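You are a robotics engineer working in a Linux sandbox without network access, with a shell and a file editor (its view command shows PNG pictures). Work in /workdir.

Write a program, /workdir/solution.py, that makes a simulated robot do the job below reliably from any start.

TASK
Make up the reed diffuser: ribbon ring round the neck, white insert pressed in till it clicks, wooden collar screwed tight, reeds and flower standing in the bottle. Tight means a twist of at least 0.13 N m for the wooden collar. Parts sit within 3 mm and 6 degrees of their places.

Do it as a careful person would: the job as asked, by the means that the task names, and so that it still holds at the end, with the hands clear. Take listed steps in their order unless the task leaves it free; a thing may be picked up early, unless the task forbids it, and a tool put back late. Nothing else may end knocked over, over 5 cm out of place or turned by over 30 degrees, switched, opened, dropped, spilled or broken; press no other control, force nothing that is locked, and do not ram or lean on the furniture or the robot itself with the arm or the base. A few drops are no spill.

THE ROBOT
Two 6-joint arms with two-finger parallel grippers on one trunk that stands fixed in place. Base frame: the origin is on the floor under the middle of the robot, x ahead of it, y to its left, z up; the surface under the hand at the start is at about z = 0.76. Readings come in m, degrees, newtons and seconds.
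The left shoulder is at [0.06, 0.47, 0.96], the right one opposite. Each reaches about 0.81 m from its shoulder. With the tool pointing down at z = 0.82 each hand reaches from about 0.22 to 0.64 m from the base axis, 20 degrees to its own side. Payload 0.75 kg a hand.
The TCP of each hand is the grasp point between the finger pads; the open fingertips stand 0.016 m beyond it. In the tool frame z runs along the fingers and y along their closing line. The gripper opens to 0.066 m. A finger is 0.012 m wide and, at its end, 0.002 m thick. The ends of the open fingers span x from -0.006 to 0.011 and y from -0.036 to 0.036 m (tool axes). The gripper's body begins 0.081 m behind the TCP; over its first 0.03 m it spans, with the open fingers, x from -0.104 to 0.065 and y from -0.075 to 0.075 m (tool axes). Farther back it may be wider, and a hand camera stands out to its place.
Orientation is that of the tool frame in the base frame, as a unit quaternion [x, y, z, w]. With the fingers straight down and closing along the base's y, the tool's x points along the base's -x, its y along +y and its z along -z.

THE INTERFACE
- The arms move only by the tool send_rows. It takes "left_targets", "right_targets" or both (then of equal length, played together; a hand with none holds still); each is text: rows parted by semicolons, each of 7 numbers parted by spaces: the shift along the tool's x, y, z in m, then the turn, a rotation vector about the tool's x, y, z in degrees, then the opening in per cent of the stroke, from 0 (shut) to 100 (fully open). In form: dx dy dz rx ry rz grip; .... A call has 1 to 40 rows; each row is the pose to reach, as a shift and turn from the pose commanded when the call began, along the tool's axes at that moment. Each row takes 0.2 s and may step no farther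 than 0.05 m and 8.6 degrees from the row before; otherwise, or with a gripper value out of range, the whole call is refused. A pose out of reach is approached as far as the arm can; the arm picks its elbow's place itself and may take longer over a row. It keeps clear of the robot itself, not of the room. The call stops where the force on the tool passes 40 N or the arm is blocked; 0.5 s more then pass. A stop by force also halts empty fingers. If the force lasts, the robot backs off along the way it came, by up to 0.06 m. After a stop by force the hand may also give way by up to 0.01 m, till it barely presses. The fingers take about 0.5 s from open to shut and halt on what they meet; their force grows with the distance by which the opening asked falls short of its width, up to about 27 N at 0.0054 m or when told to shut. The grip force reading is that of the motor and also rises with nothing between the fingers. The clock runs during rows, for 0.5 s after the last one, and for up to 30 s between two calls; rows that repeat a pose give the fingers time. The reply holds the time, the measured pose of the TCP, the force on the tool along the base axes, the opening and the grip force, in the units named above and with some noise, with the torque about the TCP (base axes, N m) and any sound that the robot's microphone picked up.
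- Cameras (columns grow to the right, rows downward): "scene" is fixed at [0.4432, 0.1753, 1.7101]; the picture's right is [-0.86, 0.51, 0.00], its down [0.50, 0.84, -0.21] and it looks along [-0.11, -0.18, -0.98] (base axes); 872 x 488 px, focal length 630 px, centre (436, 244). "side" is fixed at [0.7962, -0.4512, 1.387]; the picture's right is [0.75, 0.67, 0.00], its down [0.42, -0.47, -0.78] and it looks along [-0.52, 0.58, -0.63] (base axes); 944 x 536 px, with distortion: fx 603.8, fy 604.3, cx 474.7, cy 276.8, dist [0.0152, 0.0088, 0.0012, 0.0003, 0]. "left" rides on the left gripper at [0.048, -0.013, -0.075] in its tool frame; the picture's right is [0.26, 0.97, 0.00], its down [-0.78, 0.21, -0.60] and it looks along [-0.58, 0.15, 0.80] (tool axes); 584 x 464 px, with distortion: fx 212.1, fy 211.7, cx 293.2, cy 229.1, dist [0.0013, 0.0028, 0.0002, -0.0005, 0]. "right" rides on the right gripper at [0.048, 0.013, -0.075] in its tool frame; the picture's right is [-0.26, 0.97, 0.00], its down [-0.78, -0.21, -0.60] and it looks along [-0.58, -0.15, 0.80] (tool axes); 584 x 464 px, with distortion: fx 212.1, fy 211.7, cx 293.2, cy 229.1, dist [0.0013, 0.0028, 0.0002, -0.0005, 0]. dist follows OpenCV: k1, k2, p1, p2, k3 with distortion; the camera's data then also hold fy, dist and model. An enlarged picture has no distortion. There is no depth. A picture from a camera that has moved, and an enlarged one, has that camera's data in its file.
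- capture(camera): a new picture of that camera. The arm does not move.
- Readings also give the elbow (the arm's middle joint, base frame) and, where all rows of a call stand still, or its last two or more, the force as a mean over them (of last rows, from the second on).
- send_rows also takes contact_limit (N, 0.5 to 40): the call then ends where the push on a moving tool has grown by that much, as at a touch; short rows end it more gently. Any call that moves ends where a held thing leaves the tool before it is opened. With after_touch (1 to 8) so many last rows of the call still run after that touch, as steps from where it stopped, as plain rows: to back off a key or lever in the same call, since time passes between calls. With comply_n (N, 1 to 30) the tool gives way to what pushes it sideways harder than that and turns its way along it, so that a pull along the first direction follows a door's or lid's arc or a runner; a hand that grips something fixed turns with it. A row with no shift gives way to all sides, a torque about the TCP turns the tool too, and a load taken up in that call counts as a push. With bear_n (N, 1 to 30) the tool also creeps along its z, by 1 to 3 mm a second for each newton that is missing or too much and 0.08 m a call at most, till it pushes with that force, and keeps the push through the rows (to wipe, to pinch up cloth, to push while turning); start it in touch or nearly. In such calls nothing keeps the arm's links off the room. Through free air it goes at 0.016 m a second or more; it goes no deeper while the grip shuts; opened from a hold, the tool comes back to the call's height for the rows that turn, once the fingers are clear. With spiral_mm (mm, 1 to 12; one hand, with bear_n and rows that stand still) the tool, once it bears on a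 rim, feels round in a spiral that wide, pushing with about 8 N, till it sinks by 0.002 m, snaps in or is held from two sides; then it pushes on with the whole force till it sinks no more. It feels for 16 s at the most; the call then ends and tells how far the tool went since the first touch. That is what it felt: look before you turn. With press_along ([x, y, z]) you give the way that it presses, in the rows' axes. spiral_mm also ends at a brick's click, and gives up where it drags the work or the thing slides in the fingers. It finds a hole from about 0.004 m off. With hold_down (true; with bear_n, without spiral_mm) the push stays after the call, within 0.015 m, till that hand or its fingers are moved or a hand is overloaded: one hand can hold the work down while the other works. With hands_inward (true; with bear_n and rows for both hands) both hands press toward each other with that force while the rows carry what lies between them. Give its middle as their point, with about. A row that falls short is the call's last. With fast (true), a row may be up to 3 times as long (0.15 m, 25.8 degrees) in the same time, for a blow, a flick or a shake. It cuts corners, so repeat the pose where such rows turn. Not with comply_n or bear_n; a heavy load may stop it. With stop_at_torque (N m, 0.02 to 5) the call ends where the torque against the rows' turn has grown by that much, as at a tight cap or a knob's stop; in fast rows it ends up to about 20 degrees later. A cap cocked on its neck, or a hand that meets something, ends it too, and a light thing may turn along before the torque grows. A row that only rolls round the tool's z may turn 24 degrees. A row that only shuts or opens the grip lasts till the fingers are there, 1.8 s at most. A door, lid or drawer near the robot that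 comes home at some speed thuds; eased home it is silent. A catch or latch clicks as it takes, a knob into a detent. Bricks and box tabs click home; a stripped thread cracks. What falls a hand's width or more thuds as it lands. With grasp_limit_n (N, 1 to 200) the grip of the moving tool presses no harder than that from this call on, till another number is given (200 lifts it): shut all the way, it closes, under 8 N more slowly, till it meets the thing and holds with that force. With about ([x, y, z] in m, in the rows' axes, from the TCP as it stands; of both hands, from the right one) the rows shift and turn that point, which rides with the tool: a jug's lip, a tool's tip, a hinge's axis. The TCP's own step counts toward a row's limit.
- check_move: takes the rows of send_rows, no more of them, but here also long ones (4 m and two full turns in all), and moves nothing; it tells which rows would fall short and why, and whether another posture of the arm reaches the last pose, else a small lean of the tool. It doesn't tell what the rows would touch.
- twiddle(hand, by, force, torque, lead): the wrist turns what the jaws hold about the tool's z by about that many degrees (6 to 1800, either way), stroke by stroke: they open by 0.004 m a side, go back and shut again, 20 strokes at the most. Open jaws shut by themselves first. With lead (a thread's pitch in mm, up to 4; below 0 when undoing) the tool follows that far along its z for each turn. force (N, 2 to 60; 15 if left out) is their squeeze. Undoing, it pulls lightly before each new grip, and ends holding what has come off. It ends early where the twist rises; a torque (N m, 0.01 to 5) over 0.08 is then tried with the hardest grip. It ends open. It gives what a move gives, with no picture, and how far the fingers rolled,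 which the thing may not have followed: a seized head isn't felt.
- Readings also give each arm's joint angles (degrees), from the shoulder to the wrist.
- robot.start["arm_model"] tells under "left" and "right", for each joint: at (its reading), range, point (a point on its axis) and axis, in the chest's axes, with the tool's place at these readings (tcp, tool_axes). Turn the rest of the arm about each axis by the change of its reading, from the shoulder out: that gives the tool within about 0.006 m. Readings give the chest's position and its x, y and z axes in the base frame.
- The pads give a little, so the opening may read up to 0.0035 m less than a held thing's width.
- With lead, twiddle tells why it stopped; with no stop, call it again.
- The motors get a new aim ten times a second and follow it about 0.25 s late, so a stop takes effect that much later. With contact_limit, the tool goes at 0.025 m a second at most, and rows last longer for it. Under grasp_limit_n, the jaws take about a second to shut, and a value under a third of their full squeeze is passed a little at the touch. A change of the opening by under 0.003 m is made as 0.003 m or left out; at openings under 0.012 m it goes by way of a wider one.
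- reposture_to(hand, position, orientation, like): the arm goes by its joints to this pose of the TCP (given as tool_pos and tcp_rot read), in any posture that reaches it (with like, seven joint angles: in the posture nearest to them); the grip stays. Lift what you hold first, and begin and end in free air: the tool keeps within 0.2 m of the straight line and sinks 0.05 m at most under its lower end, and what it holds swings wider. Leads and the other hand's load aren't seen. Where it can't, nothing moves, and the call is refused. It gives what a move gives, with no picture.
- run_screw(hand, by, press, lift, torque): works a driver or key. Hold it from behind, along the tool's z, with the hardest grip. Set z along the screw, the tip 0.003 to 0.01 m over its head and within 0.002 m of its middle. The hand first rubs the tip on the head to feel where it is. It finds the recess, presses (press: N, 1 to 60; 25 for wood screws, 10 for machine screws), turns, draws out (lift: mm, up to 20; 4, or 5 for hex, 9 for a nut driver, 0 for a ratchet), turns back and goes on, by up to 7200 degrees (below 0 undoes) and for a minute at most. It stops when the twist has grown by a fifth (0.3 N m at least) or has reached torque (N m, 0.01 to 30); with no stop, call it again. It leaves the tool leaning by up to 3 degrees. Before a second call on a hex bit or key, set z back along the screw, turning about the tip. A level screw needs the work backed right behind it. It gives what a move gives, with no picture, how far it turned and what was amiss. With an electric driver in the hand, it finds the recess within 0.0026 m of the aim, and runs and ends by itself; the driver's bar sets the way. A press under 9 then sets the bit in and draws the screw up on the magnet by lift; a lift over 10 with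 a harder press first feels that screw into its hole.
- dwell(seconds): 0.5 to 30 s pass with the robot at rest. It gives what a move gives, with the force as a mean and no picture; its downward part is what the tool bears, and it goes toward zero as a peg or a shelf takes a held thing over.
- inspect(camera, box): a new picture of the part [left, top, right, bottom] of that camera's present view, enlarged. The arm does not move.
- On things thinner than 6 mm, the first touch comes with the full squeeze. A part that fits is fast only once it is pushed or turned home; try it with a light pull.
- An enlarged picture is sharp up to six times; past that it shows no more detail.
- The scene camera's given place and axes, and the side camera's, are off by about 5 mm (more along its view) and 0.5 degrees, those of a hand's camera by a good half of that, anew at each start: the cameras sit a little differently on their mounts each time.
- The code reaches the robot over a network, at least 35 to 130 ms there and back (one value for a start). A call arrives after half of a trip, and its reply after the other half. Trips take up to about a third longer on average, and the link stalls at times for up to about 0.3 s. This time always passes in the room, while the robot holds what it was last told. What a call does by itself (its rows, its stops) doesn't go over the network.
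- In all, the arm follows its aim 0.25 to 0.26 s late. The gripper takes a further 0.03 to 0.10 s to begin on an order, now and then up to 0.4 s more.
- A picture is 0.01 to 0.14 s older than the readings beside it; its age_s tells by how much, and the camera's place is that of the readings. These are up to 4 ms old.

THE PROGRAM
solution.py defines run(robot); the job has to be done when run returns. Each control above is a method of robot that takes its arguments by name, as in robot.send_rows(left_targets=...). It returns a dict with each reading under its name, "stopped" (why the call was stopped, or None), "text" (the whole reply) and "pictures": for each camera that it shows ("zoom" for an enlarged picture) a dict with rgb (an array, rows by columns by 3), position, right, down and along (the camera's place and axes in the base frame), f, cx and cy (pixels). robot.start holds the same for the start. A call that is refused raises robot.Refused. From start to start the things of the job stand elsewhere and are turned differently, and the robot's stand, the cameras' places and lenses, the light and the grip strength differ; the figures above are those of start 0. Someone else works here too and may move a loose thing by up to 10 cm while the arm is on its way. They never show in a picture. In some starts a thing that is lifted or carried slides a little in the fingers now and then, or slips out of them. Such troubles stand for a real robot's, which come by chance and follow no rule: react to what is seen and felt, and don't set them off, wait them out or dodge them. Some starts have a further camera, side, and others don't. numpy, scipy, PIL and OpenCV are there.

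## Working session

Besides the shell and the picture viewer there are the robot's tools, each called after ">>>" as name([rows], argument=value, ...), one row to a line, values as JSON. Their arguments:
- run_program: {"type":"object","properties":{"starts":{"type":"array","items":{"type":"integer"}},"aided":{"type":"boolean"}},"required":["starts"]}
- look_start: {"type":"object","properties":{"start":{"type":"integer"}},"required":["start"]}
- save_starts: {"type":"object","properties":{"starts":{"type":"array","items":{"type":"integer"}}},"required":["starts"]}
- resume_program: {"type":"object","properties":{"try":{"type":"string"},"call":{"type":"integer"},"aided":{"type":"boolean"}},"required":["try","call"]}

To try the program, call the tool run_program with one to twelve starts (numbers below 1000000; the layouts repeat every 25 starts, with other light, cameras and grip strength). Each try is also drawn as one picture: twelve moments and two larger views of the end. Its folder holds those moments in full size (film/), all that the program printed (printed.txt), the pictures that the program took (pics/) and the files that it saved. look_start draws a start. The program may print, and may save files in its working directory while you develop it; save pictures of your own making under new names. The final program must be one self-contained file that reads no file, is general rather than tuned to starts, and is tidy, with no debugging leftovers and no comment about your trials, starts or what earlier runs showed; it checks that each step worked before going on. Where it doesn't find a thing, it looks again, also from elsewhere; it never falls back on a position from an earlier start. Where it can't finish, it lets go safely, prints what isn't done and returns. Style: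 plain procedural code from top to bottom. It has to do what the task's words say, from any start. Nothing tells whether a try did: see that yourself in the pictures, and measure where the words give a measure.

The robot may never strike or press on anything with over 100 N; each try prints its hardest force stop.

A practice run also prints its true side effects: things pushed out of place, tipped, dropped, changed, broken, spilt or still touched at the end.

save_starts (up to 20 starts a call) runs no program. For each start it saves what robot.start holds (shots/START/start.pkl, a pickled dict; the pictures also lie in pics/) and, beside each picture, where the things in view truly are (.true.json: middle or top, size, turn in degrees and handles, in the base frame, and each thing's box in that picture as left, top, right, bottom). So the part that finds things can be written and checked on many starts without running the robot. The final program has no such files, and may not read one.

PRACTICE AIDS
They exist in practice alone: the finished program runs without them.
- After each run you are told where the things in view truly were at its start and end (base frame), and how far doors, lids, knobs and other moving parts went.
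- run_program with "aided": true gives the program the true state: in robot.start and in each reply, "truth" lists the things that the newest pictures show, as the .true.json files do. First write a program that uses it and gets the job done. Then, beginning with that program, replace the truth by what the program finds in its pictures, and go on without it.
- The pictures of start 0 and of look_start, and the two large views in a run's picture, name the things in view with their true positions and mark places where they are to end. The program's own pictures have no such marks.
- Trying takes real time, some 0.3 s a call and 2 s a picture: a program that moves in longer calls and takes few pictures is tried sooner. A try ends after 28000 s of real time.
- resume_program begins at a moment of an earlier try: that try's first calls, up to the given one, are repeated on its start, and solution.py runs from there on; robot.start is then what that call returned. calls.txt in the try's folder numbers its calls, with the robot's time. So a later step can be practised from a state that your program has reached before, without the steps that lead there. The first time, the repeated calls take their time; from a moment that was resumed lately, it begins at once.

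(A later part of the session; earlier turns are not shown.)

```bash
cd /workdir; wc -l src/*; cat src/p9a*; cat src/p9b*
```

```text
    82 src/p1_base.py
   321 src/p2_vision.py
    95 src/p2b_sticks.py
   352 src/p3_arm.py
   144 src/p4_plan.py
   314 src/p5_map.py
   388 src/p6_parts.py
   130 src/p7_insert.py
   177 src/p8_collar.py
   329 src/p9a_sticks.py
   162 src/p9b_job.py
  2494 total


# ---------------------------------------------------------------- the reeds and the flower

# Heights of a stick's tip over the standing sticks, over the hole and in it, and of the fingers when they let go.
OVER_STICKS, OVER_HOLE, IN_HOLE, LET_GO = 0.210, 0.145, 0.122, 0.218
# How far from its tip a stick is held, from the best to the worst: for the bottle, and just to move it.
HIGH_GRIPS, ANY_GRIPS = (0.178, 0.184, 0.168), (0.178, 0.160, 0.140, 0.120, 0.100, 0.080)
# The tool's leans and rolls against a stick, from the best to the worst.
FROM_THE_SIDE = [(70, 180), (55, 180), (85, 180), (40, 180)]
FROM_ABOVE = [(90, 180), (90, 0), (80, 180), (80, 0), (105, 180), (105, 0), (120, 180), (120, 0)]


def gripped_at(load):
    return -load.place @ load.axes[:, 2]


def plan_entry(cell, arm, load):
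    """How a hand can lower a stick into the bottle on the shoulder's arc, which leans it outward as it sinks."""
    hole = along(cell.things["bottle"], IN_HOLE)
    descent = RAISE * np.degrees((IN_HOLE + gripped_at(load) - LET_GO) / norm(hole - arm.shoulder))
    axes = turn(2, np.arange(0, 360, 7.5)) @ turn(1, 180) @ swing(load.axes[:, 2], -Z)
    waist = np.nan_to_num(joints_for(arm, hole - axes @ load.place, axes)[:, 0]) * arm.mirror[0]
    axes = spin(np.radians(4) * turn(2, waist)[..., 1]) @ axes
    joints = joints_for(arm, hole - axes @ load.place, axes)
    plan = best_pose(cell, arm, 0 * Z, *links(arm, joints - descent)[2:], hand_beads(STROKE), ("reeds",))
    if plan.score > 0:
        plan.joints = plan.joints + descent
        plan.axes = links(arm, plan.joints)[3]
        plan.up = plan.axes @ load.axes[:, 2]
    return plan


def plan_stick(cell, key, grips=HIGH_GRIPS):
    """The best hand and way to take a stick, from the side if it stands and from above if it lies; None if there is none."""
    stick, plans = cell.things[key], []
    lies = stick.axes[2, 2] < 0.7
    for order, length in enumerate(grips if lies else grips[:1]):
        place, opening = along(stick, length), 0.015 if lies else 0.026
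        point = (FINGERTIP - min(0.012, place[2] - TABLE - 0.0005)) * Z
        for rank, (lean, roll) in enumerate(FROM_ABOVE if lies else FROM_THE_SIDE):
            axes = stick.axes @ tool_axes(np.arange(0, 360, 7.5), lean, roll)
            downward = (axes[:, 2, 2] < 0) & (np.abs(axes[:, 2, 1]) < (0.5 if stick.name == "flower" else 0.14))
            load = Record(place=point - length * stick.axes[:, 2] @ axes[0], axes=axes[0].T @ stick.axes)
            for arm in cell.arms:
                plan = best_pose(cell, arm, point, place, axes, hand_beads(opening), (key,), downward | (not lies))
                if plan.score > 0 and grips is HIGH_GRIPS:
                    plan.score = min(plan.score, plan_entry(cell, arm, load).score)
                plan.score -= 0.05 * rank + 0.05 * order
                plan.key, plan.length, plan.opening = key, length, opening
                plans.append(plan)
        if any(plan.score > 1.4 for plan in plans):
            break
    return best_plan(plans)


def look_at_stick(cell, arm, key):
    """Measure where a stick lies, or the block in which it stands, with a hand's camera."""
    stick = cell.things[key]
    if key in BARE:
        found = refit_stick(look(cell, arm), stick, 0.015)
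    else:
        found = cell.things["block"]
        view = look(cell, arm, found.place, 0.11)
        for reach in (0.012, 0.004):
            found = refit(cell, view, found, reach=reach, slack=(0.01, 0.01, 0.003), lean=1.0)
        dbg("   block", round(found.match, 2), found.count)  #DBG
        sure = found.good and found.count >= (30 if norm(found.place - cell.things["block"].place) < 0.005 else 80)
        found = sure and Record(full=found.full, **vars(on_table(view, found)))
    if not found:
        raise RuntimeError(f"the {stick.name} isn't where it was")
    set_thing(cell, found)
    dbg("   seen", key, np.round((along(cell.things[key], 0.178) - along(stick, 0.178)) * 1000, 1))  #DBG


def take_stick(cell, plan):
    """Grasp a stick near its top, and draw it straight up."""
    arm, key = plan.arm, plan.key
    dbg("take", key, arm.side, np.round(plan.joints), round(angle_between(plan.axes[:, 2], -Z)), round(plan.score, 2), plan.length)  #DBG
    set_grip(cell, arm, STROKE)
    go_over(cell, arm, plan.joints, 0.07)
    before = cell.things[key]
    look_at_stick(cell, arm, key)
    stick = cell.things[key]
    place, axes = along(stick, plan.length), swing(before.axes[:, 2], stick.axes[:, 2]) @ plan.axes
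    set_grip(cell, arm, plan.opening)
    line_up(cell, arm, plan.point, place, axes, 0.0015)
    if lower(cell, arm, plan.point, place[2], 0.001) > 0.005:
        raise RuntimeError(f"the hand doesn't get down to the {stick.name}")
    set_grip(cell, arm, 0, 15)
    hold(arm, stick)
    arm.load.place[1] -= along(arm.load, plan.length)[1]
    dbg("   opening", arm.opening)  #DBG
    if not holding(arm):
        raise RuntimeError(f"the hand missed the {stick.name}")
    del cell.things[key]
    if key in BARE:
        lift(cell, arm, 0.07)
    else:
        cell.things["block"].full.remove(key)
        slide(cell, arm, 0.06 * Z, 0.004)
        lift(cell, arm, max(TABLE + BLOCK[2] + 0.025 - carried(arm).place[2], 0))
    dbg_true("block")  #DBG


def vantages(cell, arm, points, avoid):
    """Two postures from which a hand's camera looks down on an upright row of points, from unlike sides."""
    random, tries, middle = cell.random, 6000, points.mean(axis=0)
    bearing = heading(middle - arm.shoulder) + random.uniform(-80, 80, tries)
    sight = turn(2, bearing)[..., 0] * random.uniform(0.12, 0.28, (tries, 1)) - Z * random.uniform(0.1, 0.26, (tries, 1))
    axes = tool_axes(bearing + random.uniform(-40, 40, tries), random.uniform(0, 90, tries), random.uniform(0, 360, tries))
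    joints = joints_for(arm, middle - sight - axes @ arm.mount[0], axes)
    facing = angle_between(axes @ arm.mount[1][:, 2], sight) < 35
    joints = joints[facing & (range_left(joints) > 4) & (np.abs(joints[:, 3]) < 100)][:500]
    gaps = clearance(arm, joints, hand_beads(arm.opening), np.vstack([obstacles(cell, arm), avoid]))
    able, corner = [], table_grid()[0, 0]
    for posture, gap in zip(joints[gaps > 0.035], gaps[gaps > 0.035]):
        pose = links(arm, posture)[2:]
        view = lens(cell, arm, pose)
        screens = np.vstack([placed(finger_beads(arm.opening) + [0, 0, 0, 0.004], *pose), avoid])
        backdrop = sample(cell.cloth, (at_height(view, points, TABLE) - corner)[:, 1::-1] / GRID, outside=0.3)
        plain = backdrop * ~behind(view.eye, 3 * points - 2 * view.eye, screens)
        shown = np.mean((~behind(view.eye, points, screens) & in_view(view, project(view, points), 25)) * (0.55 + 0.45 * plain))
        able.append((posture, view.eye - middle, 2 * shown + 5 * min(gap, 0.06) - norm(view.eye - middle)))
    if len(able) < 2:
        raise RuntimeError(f"the {arm.side} hand finds no place to watch from")
    joints, eyes, merit = [np.array(column) for column in zip(*able)]
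    apart = np.abs(np.sin(np.radians(heading(eyes)[:, None] - heading(eyes))))
    score = merit[:, None] + merit + 2 * np.minimum(apart, 0.8) - 0.002 * np.abs(joints[:, None] - joints).max(axis=2)
    pair = np.unravel_index(np.argmax(score), score.shape)
    dbg("   vantages", len(able), np.round(merit[list(pair)], 2), round(apart[pair], 2), np.round(eyes[list(pair)], 2).tolist())  #DBG
    return list(joints[list(pair)])


def watch_stick(cell, arm, lengths, reach):
    """Find a stretch of the stick in a hand with the other hand's camera, gauged by the collar.

    Gives the normal and the offset of the plane through the camera in which the stick lies.
    """
    ends, collar = along(carried(arm), lengths), cell.things["collar"]
    for spare in (reach, 0.1):
        view, found = look(cell, other_arm(cell, arm), np.vstack([ends, collar.place]), 0.02 + spare), collar
        for width in (0.012, 0.005, 0.002):
            found = refit(cell, view, found, reach=width, slack=(0.004, 0.004, 0.002), lean=1.0)
        if found.match < 0.4:
            raise RuntimeError("the bottle isn't where it was")
        shift, sight = along(collar, 0.015) - along(found, 0.015), unit(along(found, 0.015) - view.eye)
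        view.eye = view.eye + shift - sight * (shift @ sight)
        seen = trace(view, arm.load.name, *ends, spare, min(spare, 0.02))
        dbg("   watch", round(found.match, 2), np.round(shift * 1000, 1), round(seen.match, 2))  #DBG
        if seen.match > 0.42:
            normal = unit(np.cross(seen.a - view.eye, seen.b - view.eye))
            return np.r_[normal, normal @ view.eye]
    raise RuntimeError(f"the {arm.load.name} has slipped in the fingers")


def measure_stick(cell, arm, postures, reach):
    """Measure how a hand holds its stick, from two postures of the other hand. Gives by how many degrees it has swung."""
    stick, planes = carried(arm), []
    lengths = [max(TABLE + OVER_HOLE - 0.01 - stick.place[2], 0), gripped_at(arm.load) - 0.012]
    postures.reverse()
    for joints in postures:
        if norm(other_arm(cell, arm).aim - joints) > 1:
            travel(cell, other_arm(cell, arm), joints, margin=0.04)
        planes.append(watch_stick(cell, arm, lengths, reach))
    planes, way = np.array(planes), stick.axes[:, 2]
    low, top = [np.linalg.solve(np.vstack([planes[:, :3], way]), np.r_[planes[:, 3], end @ way]) for end in along(stick, lengths)]
    dbg("   stick", np.round((np.array([low, top]) - along(stick, lengths)) * 1000, 1).tolist())  #DBG
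    hold(arm, stick_at(stick.name, top - lengths[1] * unit(top - low), top))
    return angle_between(top - low, way)


def right_in_hole(cell, arm, hole, lean):
    """Turn a stick about the hole with the wrist alone, till it leans by so many degrees and its tip is off the wall."""
    before = carried(arm)
    up = np.radians(lean) * unit(before.axes[:2, 2])

    def misfit(change):
        stick = carried(arm, links(arm, joints + np.r_[0, 0, 0, change])[2:])
        off = along(stick, (hole - stick.place)[2] / stick.axes[2, 2]) - hole
        return np.r_[off[:2] / 0.0007, (stick.axes[:2, 2] - up) / 0.03, (stick.place - before.place)[2] / 0.004, change / 10]

    for share in (0.5, 0.8):
        joints = exact_joints(arm)
        follow(cell, arm, list(line(arm.aim, arm.aim + share * np.r_[0, 0, 0, least_squares(misfit, np.zeros(3)).x], 5)[1:]))
        joints = exact_joints(arm)  #DBG
        dbg("   righted", np.round(misfit(np.zeros(3))[:5] * [0.7, 0.7, 1.7, 1.7, 4], 1))  #DBG


def aim_stick(cell, arm, plan, postures, target):
    """Bring a stick's tip over the collar so that it sinks onto a target. Gives whether it is well aimed."""
    def miss():
        return point_at(arm, landing(arm, exact_joints(arm), arm.load.place, target[2]), arm.load.place) - target

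    line_up(cell, arm, arm.load.place, target, swing(plan.axes @ arm.load.axes[:, 2], plan.up) @ plan.axes, 0.001, skew=2)
    if not feel_down(cell, arm, arm.load.place, TABLE + OVER_HOLE, 0.012):
        return False
    measure_stick(cell, arm, postures, 0.012)
    dbg("   miss", np.round(miss() * 1000, 1))  #DBG
    for _ in range(4):
        if 0.0012 < norm(miss()) < 0.008:
            wrist_turn(cell, arm, arm.load.place, 0 * Z, -0.7 * miss())
            dbg("   nudged", np.round(miss() * 1000, 1))  #DBG
    return norm(miss()) < 0.003


def sink_stick(cell, arm, postures, hole):
    """Feel a stick through the hole and on down. Gives whether it went in; its tip may land on the insert or on other sticks."""
    if not feel_down(cell, arm, arm.load.place, TABLE + 0.1, 0.003):
        return False
    measure_stick(cell, arm, postures, 0.012)
    dbg("   through", np.round((along(carried(arm), (hole - carried(arm).place)[2]) - hole) * 1000, 1))  #DBG
    return norm(along(carried(arm), (hole - carried(arm).place)[2]) - hole) < HOLE["collar"] \
        and feel_down(cell, arm, arm.load.place, TABLE + LET_GO - gripped_at(arm.load), 0.005)


def views_from(cell, arm, postures, place):
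    """Enlarged views of a place from each of some postures."""
    views = []
    postures.reverse()
    for joints in postures:
        if norm(arm.aim - joints) > 1:
            travel(cell, arm, joints, margin=0.04)
        views.append(look(cell, arm, place, 0.06))
    return views


def head_stays_up(cell, arm, postures):
    """Open the hand on the flower's stem. Gives whether its head stays up, as the other hand sees it before and after."""
    watcher, head, squares, sums = other_arm(cell, arm), along(carried(arm), STEM + HEAD / 2), 0, 0
    views = views_from(cell, watcher, postures, head)
    set_grip(cell, arm, STROKE)
    send(cell, arm, [arm.aim] * 5)
    for before, after in zip(views[::-1], views_from(cell, watcher, postures, head)):
        half = int(0.014 * before.focal[0] / norm(head - before.eye))
        patch = cv2.getRectSubPix(before.image, (2 * half + 1,) * 2, project(before, head).tolist())
        _, match, _, corner = cv2.minMaxLoc(cv2.matchTemplate(after.image, patch, cv2.TM_CCOEFF_NORMED))
        dbg("   head match", round(match, 2))  #DBG
        if match < 0.6:
            return False
        sight = ray(after, np.array(corner) + half)
        across = np.eye(3) - np.outer(sight, sight)
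        squares, sums = squares + across, sums + across @ after.eye
    dbg("   head moved", np.round((np.linalg.solve(squares, sums) - head) * 1000, 1))  #DBG
    return np.linalg.solve(squares, sums)[2] > head[2] - 0.010


def let_stick_go(cell, arm):
    set_grip(cell, arm, STROKE if arm.load.name == "flower" else 0.03)
    arm.load = None
    slide(cell, arm, 0.015 * Z - 0.07 * tool_pose(arm)[1][:, 2])


def stand_in_bottle(cell, arm):
    """Lower the stick in a hand through the collar's hole, watched by the other hand, and let go."""
    name, watcher, hole = arm.load.name, other_arm(cell, arm), along(cell.things["bottle"], IN_HOLE)
    plan = plan_entry(cell, arm, arm.load)
    if plan.score < 0:
        raise RuntimeError(f"the hand can't hold the {name} over the bottle")
    dbg("entry", name, arm.side, np.round(plan.joints), round(plan.score, 2))  #DBG
    park(cell, watcher)
    set_grip(cell, watcher, STROKE)
    travel(cell, arm, landing(arm, plan.joints, arm.load.place, TABLE + OVER_STICKS + 0.02), pace=0.7)
    centres, radii = arm_beads(arm, plan.joints + np.array([[-9], [0], [10]]) * RAISE, hand_beads(0.01))
    postures = vantages(cell, watcher, line(hole, hole + 0.22 * Z, 12), beads(centres.reshape(-1, 3), np.tile(radii, 3)))
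    # The hole is freest on the side from which the standing reeds lean away.
    for bearing in (180, 135, 225, 180, 90, 270, 0):
        if measure_stick(cell, arm, postures, 0.04) > 10 or not holding(arm):
            raise RuntimeError(f"the {name} has slipped in the fingers")
        if aim_stick(cell, arm, plan, postures, hole + 0.0025 * turn(2, bearing) @ cell.lean) and sink_stick(cell, arm, postures, hole):
            break
        dbg_stick(cell, arm, "blocked")  #DBG
        lift(cell, arm, TABLE + OVER_STICKS - carried(arm).place[2])
    else:
        raise RuntimeError(f"the {name} doesn't go into the bottle")
    right_in_hole(cell, arm, hole, 7 if name == "reed" else 0)
    dbg_stick(cell, arm, "in")  #DBG
    if name == "flower" and head_stays_up(cell, arm, postures):
        set_grip(cell, arm, 0, 8)
        raise RuntimeError("the flower has jammed between the reeds")
    cell.lean = unit(carried(arm).axes[:, 2] * [1, 1, 0])
    let_stick_go(cell, arm)
    cell.fitted.append("reeds" if name == "reed" else name)
    set_thing(cell, cell.things["bottle"])
    dbg_stick(cell, arm, "free")  #DBG
    park(cell, watcher)


def lay_down(cell, arm):
    """Lay the stick in a hand on a free strip of the table, if there is one."""
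    spots, way, length = free_spots(cell, carried(arm)), arm.load.axes[:, 2], gripped_at(arm.load)
    axes, grip = tool_axes(BEARINGS, 0) @ swing(way, np.sign(way[0]) * X), along(arm.load, length)
    for place in spots:
        strips = place + (axes @ way)[:, None] * (np.linspace(0.02, 0.21, 5) - length)[:, None]
        free = norm(strips[:, :, None] - spots).min(axis=2).max(axis=1) < 0.018
        plan = free.any() and best_pose(cell, arm, grip, place + 0.022 * Z, axes, hand_beads(0.03), allowed=free)
        if plan and plan.score > 1.5:
            name = arm.load.name
            go_over(cell, arm, plan.joints, 0.05)
            line_up(cell, arm, grip, place + 0.022 * Z, plan.axes, 0.005, skew=3)
            lower(cell, arm, grip, TABLE + (0.02 if name == "flower" else 0.014), 0.003)
            set_grip(cell, arm, 0.02)
            cell.things[name], arm.load = carried(arm), None
            lift(cell, arm, 0.06)
            search(cell, [name])
            return


def shift_stick(cell, key):
    """Move a stick that lies on the table to a free strip of it."""
    plan = plan_stick(cell, key, ANY_GRIPS)
    if plan is None:
        raise RuntimeError(f"no hand gets at the {key}")
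    take_stick(cell, plan)
    lay_down(cell, plan.arm)


def put_stick(cell, name):
    """Stand a reed or the flower in the bottle. One that lies too near another thing is moved first."""
    for moved in (False, True):
        if holder_of(cell, name) is None:
            plan = best_plan([plan_stick(cell, key) for key, thing in cell.things.items() if thing.name == name])
            if name in cell.things and not moved and (plan is None or plan.score < 1.1):
                shift_stick(cell, name)
            elif plan is None:
                raise RuntimeError(f"no hand can bring the {name} to the bottle")
            else:
                take_stick(cell, plan)
    stand_in_bottle(cell, holder_of(cell, name))


# ---------------------------------------------------------------- the job

def make_way(cell, name, goal):
    """Move the neighbour that keeps the hands from a part, if that is a loose one."""
    for key in [key for key in ("flower", "collar", "insert", "bottle") if key in cell.things and key not in [name] + cell.fitted]:
        neighbour = cell.things.pop(key)
        helps = plan_carry(cell, cell.things[name], goal)
        cell.things[key] = neighbour
        if helps and key == "flower":
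            return shift_stick(cell, key)
        if helps:
            return move_bottle(cell, 0.3, 0.05) if key == "bottle" else relay(cell, key, goal, 0)


def fetch(cell, name):
    """Get a part into a hand that can hold it over the bottle, by way of the other hand if need be."""
    def plan_now():
        return plan_carry(cell, cell.things[name], along(cell.things["bottle"], MOUTH))

    plan = plan_now()
    if plan is None or plan.score < 1.15:
        relay(cell, name, along(cell.things["bottle"], MOUTH), plan.score if plan else 0)
        plan = plan_now()
    if plan is None:
        make_way(cell, name, along(cell.things["bottle"], MOUTH))
        plan = plan_now()
    if plan is None:
        raise RuntimeError(f"no hand can bring the {name} to the bottle")
    take(cell, name, plan)


def hover_over_bottle(cell):
    """Bring a hand to look down on the bottle's neck."""
    mouth = along(cell.things["bottle"], MOUTH)
    axes = np.vstack([tool_axes(BEARINGS, *lean) for lean in LEANS[:4]])
    plan = best_plan(best_pose(cell, arm, 0 * Z, mouth, axes, hand_beads(STROKE), bottle_parts(cell)) for arm in cell.arms)
    if plan is None:
        raise RuntimeError("no hand gets over the bottle")
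    set_grip(cell, plan.arm, STROKE)
    go_over(cell, plan.arm, plan.joints, 0.055)
    return plan.arm


def fit_part(cell, name):
    """Put a round part on the bottle and check it there. One that is neither held nor on the table may be there already."""
    if name in cell.things:
        fetch(cell, name)
    elif holder_of(cell, name) is None:
        arm = hover_over_bottle(cell)
        if sits_on_neck(cell, arm, name):
            return
        pull_off(cell, arm, name)
    arm = holder_of(cell, name)
    measure_load(cell, arm)
    if name == "insert":
        set_into_bore(cell, arm)
    else:
        slip_over_neck(cell, arm, SHOULDER + 0.002 if name == "ring" else 0.1085)
    if not sits_on_neck(cell, arm, name):
        raise RuntimeError(f"the {name} doesn't sit right on the bottle")


def loose(cell, name):
    return sum(thing.name == name for key, thing in cell.things.items() if key not in cell.fitted) + bool(holder_of(cell, name))


def put_reeds(cell):
    """Stand the reeds in the bottle, till the block is seen to be empty and none is left on the table."""
    while True:
        if not loose(cell, "reed"):
            search(cell, ["block"])
        if not loose(cell, "reed") and cell.fitted.count("reeds") < cell.reeds and search(cell, ["reed"]):
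            print("A reed is neither in the block nor on the table; it may be in the bottle.")
        if not loose(cell, "reed"):
            return
        put_stick(cell, "reed")


def put_flower(cell):
    if not loose(cell, "flower") and search(cell, ["flower"]):
        raise RuntimeError("the flower isn't to be seen")
    put_stick(cell, "flower")


def back_off(cell, arm):
    """Get a hand clear of its work. It keeps a part that it still holds, but puts the bottle down."""
    if arm.load and not holding(arm):
        if arm.load.name in BARE:
            let_stick_go(cell, arm)
        arm.load = None
    if arm.load and arm.load.name == "bottle":
        lower(cell, arm, arm.load.place, TABLE - 0.002)
        release(cell, arm, STROKE)
    if arm.load is None:
        set_grip(cell, arm, arm.opening + 0.02)
    lowest = placed(hand_beads(arm.opening, arm.load), *tool_pose(arm))[:, 2].min()
    height = TABLE + (OVER_STICKS if "reeds" in cell.fitted else 0.15) - lowest
    if height > 0:
        lift(cell, arm, height)
    park(cell, arm)


def put_down(cell, arm):
    (lay_down if arm.load.name in BARE else put_aside)(cell, arm)


def recover(cell, afresh):
    """After trouble, clear the hands and find out where everything is now. To start afresh, what is held is put down."""
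    for arm in sorted(cell.arms, key=lambda arm: -arm.read_place[2]):
        back_off(cell, arm)
    cell.things.pop("reed", None)
    names = [name for name in ("bottle", "ring", "insert", "collar", "block", "flower") if name not in cell.fitted]
    if "bottle" in search(cell, [name for name in names if not holder_of(cell, name)]):
        raise RuntimeError("the bottle isn't to be seen")
    for arm in cell.arms:
        if afresh and arm.load:
            put_down(cell, arm)


def persist(cell, step, *arguments):
    """Try a step, and again after each trouble, up to ten times. Gives whether it was done."""
    for attempt in range(10):
        cell.variety = min(0.1 * attempt, 0.3)
        try:
            if attempt:
                recover(cell, afresh=attempt % 3 == 2)
            step(cell, *arguments)
            return True
        except (RuntimeError, cell.robot.Refused) as trouble:
            print(f"Trouble: {trouble}.")
            dbg("TROUBLE", trouble)  #DBG
            dbg_trouble(cell)  #DBG
    return False


def let_go(cell):
    """Put down what the hands still hold, and take them away."""
    for arm in sorted(cell.arms, key=lambda arm: -arm.read_place[2]):
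        try:
            back_off(cell, arm)
            if arm.load:
                put_down(cell, arm)
            park(cell, arm)
        except (RuntimeError, cell.robot.Refused) as trouble:
            print(f"Trouble: {trouble}.")


STEPS = [("finding the things", get_ready), ("making room round the bottle", place_bottle),
         ("the ring", fit_part, "ring"), ("the insert", fit_part, "insert"), ("pressing the insert in", press_insert),
         ("keeping room round the bottle", place_bottle), ("the collar", fit_part, "collar"), ("tightening the collar", screw_collar),
         ("the reeds", put_reeds), ("the flower", put_flower)]


def run(robot):
    cell = make_cell(robot)
    left = list(STEPS)
    while left and persist(cell, *left[0][1:]):
        left.pop(0)
    let_go(cell)
    print("Not done: " + ", ".join(step[0] for step in left) + "." if left else "The diffuser is made up.")
```

```bash
cd /workdir; awk '/s8@|mark s8|cell_s8/{f=1} f' runs/067_start13/out.txt | head -5; grep -n "" runs/067_start13/out.txt | awk -F: '$1>0' | grep -n -E "c(4[5-9][0-9]|5[0-9][0-9]) " | cut -c1-260 | cut -d: -f3- | head -70; ls runs/067_start13 | head -40
```

```text
 498.6 c450    TRUE collar [0.358 0.055 0.863] yaw -133.0 tilt 0
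 498.6 c450    TRUE bottle [0.358 0.055 0.76 ] yaw -55.0 tilt 0
 498.6 c450 MARK s8
 498.6 c450 STEP the reeds
 498.6 c450 take 1 right [ 28.  34.  88.  47. 110.  44.] 70 1.85 0.178
 499.8 c451    travel right 0 2 [ 28.  23.  88.  47. 110.  44.] [0.221 0.053]
 502.9 c453    block 1.0 125
 502.9 c453    seen 1 [-0.1 -0.2 -0. ]
 504.0 c454    line_up [3.  0.7 0. ] [0.6 0.2 0.2]
 505.3 c455    line_up [ 0.5 -0.5  0. ] [0.6 1.8 0.6]
 506.9 c456    line_up [-3.4 -0.3  0. ] [-0.3  0.4 -0.2]
 508.4 c457    line_up [0.7 0.6 0. ] [-0.7 -2.4 -0.6]
 510.0 c458    line_up [-0.9 -0.5  0. ] [-0.2  0.1 -0.1]
 516.1 c463    opening 0.0018
 521.0 c465    TRUE block [ 0.325 -0.147  0.76 ] yaw -92.0 tilt 0
 521.0 c465 entry reed right [44. 38. 58. 66. 72. 98.] 1.85
 521.9 c466    travel right 8 3 [44. 27. 58. 66. 72. 98.] [0.048 0.097]
 525.8 c467    vantages 447 [1.73 1.43] 0.91 [[-0.12, -0.05, 0.17], [-0.09, 0.08, 0.21]]
 525.8 c467    travel left 0 2 [  70.  -14.  108.  -46.   57. -150.] [0.221 0.093]
 533.1 c469    watch 0.92 [ 1.2 -0.4 -0.7] 0.9
 533.1 c469    travel left 0 2 [  79.   13.   77.  -29.   77. -151.] [0.092 0.071]
 535.0 c471    watch 0.92 [ 1.8  1.1 -1.2] 0.87
 535.0 c471    stick [[2.7, -1.2, 0.1], [-0.2, -1.9, -0.1]]
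 535.0 c471    line_up [-3.4  7.2 -0. ] [ 0.4  1.4 -0.1]
 537.0 c472    line_up [ 0.5 -5.6  0. ] [-0.5  0.1  0. ]
 538.6 c473    line_up [-1.3  1.6 -0. ] [0.1 0.  0.2]
 539.7 c474    line_up [ 0.2 -0.4 -0. ] [-0.1 -0.7  0.7]
 540.7 c475    feel [220.2  -9.4  -8. ] -1.1
 541.7 c476    feel [209.4  -8.2  -8.7] -1.0
 542.6 c477    feel [196.   -9.6  -8.2] -3.0
 543.6 c478    feel [185.4  -8.3  -8.8] -1.8
 544.5 c479    feel [176.7  -4.9  -8.3] 3.1
 545.5 c480    feel [164.9  -4.7  -8.2] 2.6
 546.4 c481    feel [149.1  -8.5  -8.2] -0.7
 546.4 c482    watch 0.95 [ 1.7  1.5 -1.2] 0.96
 546.4 c482    travel left 0 2 [  70.  -14.  108.  -46.   57. -150.] [0.079 0.081]
 548.4 c484    watch 0.96 [ 1.6 -0.8 -2. ] 0.95
 548.4 c484    stick [[-0.5, 0.7, 0.0], [0.7, -0.2, -0.0]]
 548.4 c484    miss [-2.2 -1.3  0. ]
 550.2 c485    nudged [-1.1 -0.7  0. ]
 551.7 c486    nudged [-1.4 -0.4  0. ]
 553.3 c487    nudged [1.5 0.8 0. ]
 554.8 c488    nudged [1.1 0.9 0. ]
 555.8 c489    feel [146.6  -8.6 -11.3] -2.2
 556.7 c490    feel [146.1  -6.1 -11.3] 1.9
 557.7 c491    feel [141.9  -7.3 -11.3] 0.5
 558.6 c492    feel [138.7  -7.5  -9.3] 0.7
 559.6 c493    feel [136.9  -6.2  -7.5] 1.7
 560.5 c494    feel [133.2  -6.9  -7.5] 0.5
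 561.5 c495    feel [130.9  -6.3  -7.4] 3.1
 562.5 c496    feel [127.8  -6.4  -7.3] 0.7
 563.4 c497    feel [123.8  -7.4  -7.1] -0.5
 564.4 c498    feel [119.8  -8.4  -7.3] 0.3
 565.3 c499    feel [115.8  -9.3  -7.3] -0.2
 566.3 c500    feel [114.3  -7.9  -7.4] 1.7
 567.2 c501    feel [109.7  -9.5  -7.4] -0.4
 568.2 c502    feel [107.   -9.2  -7.4] -1.4
 569.1 c503    feel [104.7  -8.4  -7.5] 0.8
 570.1 c504    feel [101.8  -8.3  -8. ] -0.5
 571.0 c505    feel [99.6 -7.6 -8.3] 1.9
 571.0 c506    watch 0.88 [ 1.5 -0.7 -1.4] 0.9
 571.0 c506    travel left 0 2 [  79.   13.   77.  -29.   77. -151.] [0.101 0.086]
 573.0 c508    watch 0.87 [-0.2  0.2  2.1] 0.93
 573.0 c508    stick [[0.2, 0.1, -0.0], [-0.0, 0.0, 0.0]]
 573.0 c508    through [ 0.  -1.3 -0.1]
 574.2 c509    feel [93.3 -9.2 -8. ] 0.2
 575.1 c510    feel [89.3 -8.3 -8.6] 1.2
 576.1 c511    feel [85.1 -7.4 -8.3] 2.6
 577.0 c512    feel [79.  -8.6 -8.1] 1.1
 578.0 c513    feel [ 72.5 -10.   -8.3] 0.8
calls.txt
cell_s10_853.pkl
cell_s1_50.pkl
cell_s2_50.pkl
cell_s3_159.pkl
cell_s4_222.pkl
cell_s5_245.pkl
cell_s6_245.pkl
cell_s7_287.pkl
cell_s8_450.pkl
cell_s9_777.pkl
cell_t1_97.pkl
cell_t2_544.pkl
cell_t3_559.pkl
cell_t4_576.pkl
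cell_t5_671.pkl
cell_t6_709.pkl
cell_t7_730.pkl
film
film.png
out.txt
pics
printed.txt
solution.py
views.pkl
```

```bash
cd /workdir; grep -E " c(5[2-9][0-9]) " runs/067_start13/out.txt | cut -c1-230 | grep -v feel | head -70; sed -n 540,562p runs/067_start13/calls.txt | cut -c1-200
```

```text
 585.2 c520    righted [ 1.2 -0.4  2.   2.4 -1.1]
 586.5 c521    righted [ 0.5  0.   0.   1.2 -0.7]
 586.5 c522    in bottle [0.358, 0.055, 0.819] 0 [([2.0, 2.0, 77.0], 8)]
 589.9 c525    free bottle [0.358, 0.055, 0.819] 0 [([2.0, 2.0, 47.0], 10)]
 589.9 c525    travel left 0 2 [ -8. -29. 108.   2.  81.  -6.] [0.123 0.221]
 596.7 c526 take 2 right [ 30.  46.  67.  57. 109.  59.] 70 1.85 0.178
 598.4 c527    travel right 0 2 [ 30.  37.  67.  57. 109.  59.] [0.082 0.053]
 600.3 c529    block 0.9 133
 600.3 c529    seen 2 [-0.9 -1.3  0. ]
 601.4 c530    line_up [-1. -2.  0.] [0.2 0.1 0.2]
 602.6 c531    line_up [1.  0.8 0. ] [ 0.3 -0.4 -0.7]
 609.3 c537    opening 0.0006
 614.2 c539    TRUE block [ 0.347 -0.152  0.824] yaw -68.0 tilt 4
 614.2 c539 entry reed right [43. 38. 57. 67. 72. 98.] 1.85
 615.0 c540    travel right 1 3 [43. 28. 57. 67. 72. 98.] [0.048 0.03 ]
 618.3 c541    vantages 446 [1.55 1.55] 0.97 [[-0.02, 0.18, 0.12], [-0.21, -0.08, 0.12]]
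 618.3 c541    travel left 7 3 [ 79.  23.  62. -19.  89.  95.] [0.221 0.048]
 623.6 c543 TROUBLE the bottle isn't where it was
 623.6 c544    TRUE ring [0.3573 0.0547 0.8515] yaw 116.0 tilt 0
 623.6 c544    TRUE insert [0.358  0.055  0.8675] yaw 135.0 tilt 0
 623.6 c544    TRUE collar [0.358 0.055 0.863] yaw -133.0 tilt 0
 623.6 c544    TRUE bottle [0.358 0.055 0.76 ] yaw -55.0 tilt 0
 623.6 c544    TRUE flower [0.226, -0.176, 0.771] yaw 12.0 tilt 86
 623.6 c544    TRUE reeds [([0.314, 0.077, 1.064], 9), ([0.36, 0.057, 0.866], 10), ([0.357, 0.045, 1.072], 6)]
 623.6 c544 MARK t2
 623.6 c544    travel right 0 2 [ -7. -29. 108.   1.  82.  -6.] [0.03  0.221]
 628.6 c546    travel left 0 2 [ -8. -29. 108.   2.  81.  -6.] [0.134 0.221]
 632.4 c552    survey bottle [0.3615 0.0556 0.76  ] 
 632.4 c555    survey block [0.3106 0.3584 0.76  ] []
 632.4 c556    survey flower [ 0.2088 -0.0619  0.7622] 
 632.4 c556 entry reed right [ 77.  32.  67. -72.  62. -94.] 1.85
 637.5 c557    travel right 0 2 [ 77.  22.  67. -72.  62. -94.] [0.221 0.03 ]
 642.3 c558    TEXT right heard: thud, thud | stopped in row 20 (right hand): the held thing left the tool; the commanded pose is now the measured one
 642.3 c558 TROUBLE the right hand was stopped in row 20 (right hand): the held thing left the tool; the commanded pose is now the measured one
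 642.3 c559    TRUE ring [0.3573 0.0546 0.8515] yaw 117.0 tilt 0
 642.3 c559    TRUE insert [0.358  0.055  0.8675] yaw 135.0 tilt 0
 642.3 c559    TRUE collar [0.358 0.055 0.863] yaw -133.0 tilt 0
 642.3 c559    TRUE bottle [0.358 0.055 0.76 ] yaw -55.0 tilt 0
 642.3 c559    TRUE flower [0.226, -0.176, 0.771] yaw 12.0 tilt 86
 642.3 c559    TRUE reeds [([0.535, -0.28, 0.859], 0), ([0.358, 0.057, 0.865], 12), ([0.875, -0.278, 0.762], 90)]
 642.3 c559 MARK t3
 647.0 c563    travel right 0 2 [ -7. -29. 108.   1.  82.  -6.] [0.226 0.221]
 651.3 c570    survey bottle [0.3614 0.0555 0.76  ] 
 651.3 c571    survey block [ 0.5427 -0.3197  0.76  ] [3]
 651.3 c572    survey flower [ 0.2088 -0.0619  0.7622] 
 651.3 c572 take 3 right [ 44.  44.  70. -68.  95. -62.] 70 1.85 0.178
 656.4 c573    travel right 0 2 [ 44.  36.  70. -68.  95. -62.] [0.221 0.054]
 660.8 c575    block 0.25 20
 660.8 c575 TROUBLE the reed isn't where it was
 660.8 c576    TRUE ring [0.3573 0.0546 0.8515] yaw 117.0 tilt 0
 660.8 c576    TRUE insert [0.358  0.055  0.8675] yaw 135.0 tilt 0
 660.8 c576    TRUE collar [0.358 0.055 0.863] yaw -133.0 tilt 0
 660.8 c576    TRUE bottle [0.358 0.055 0.76 ] yaw -55.0 tilt 0
 660.8 c576    TRUE flower [0.226, -0.176, 0.771] yaw 12.0 tilt 86
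 660.8 c576    TRUE reeds [([0.535, -0.281, 0.859], 0), ([0.358, 0.057, 0.865], 12), ([0.875, -0.279, 0.762], 90)]
 660.8 c576 MARK t4
 664.0 c579    travel right 0 2 [ -7. -29. 108.   1.  82.  -6.] [0.079 0.221]
 668.1 c585    survey bottle [0.3615 0.0555 0.76  ] 
 668.1 c586    survey block [ 0.5476 -0.323   0.76  ] [3]
 668.1 c587    survey flower [ 0.2087 -0.0614  0.7617] 
 668.1 c587 take 3 right [ 44.  31.  94. -80.  72. -57.] 70 1.85 0.178
 672.7 c588    travel right 0 2 [ 44.  23.  94. -80.  72. -57.] [0.221 0.054]
 677.4 c590    block 0.94 58
 677.4 c590    seen 3 [-0.  -0.3 -0. ]
 678.5 c591    line_up [3.6 4.2 0. ] [ 0.1 -0.3  0.5]
 680.0 c592    line_up [-2.2 -4.   0. ] [ 0.   0.2 -0. ]
 681.6 c593    line_up [-0.  -0.7  0. ] [ 0.2 -0.  -0.3]
 687.2 c598    opening 0.0018
540 615.0 s send_rows
541 618.3 s send_rows
542 623.6 s send_rows
543 623.7 s inspect
544 623.9 s capture
545 627.9 s send_rows
546 628.6 s send_rows
547 632.4 s send_rows
548 632.4 s capture
549 632.8 s inspect
550 633.0 s inspect
551 633.2 s inspect
552 633.4 s inspect
553 634.6 s inspect
554 635.0 s inspect
555 635.4 s inspect
556 636.6 s inspect
557 637.5 s send_rows
558 642.3 s send_rows
559 642.4 s capture
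560 643.3 s send_rows
561 645.3 s send_rows
562 646.2 s send_rows
```

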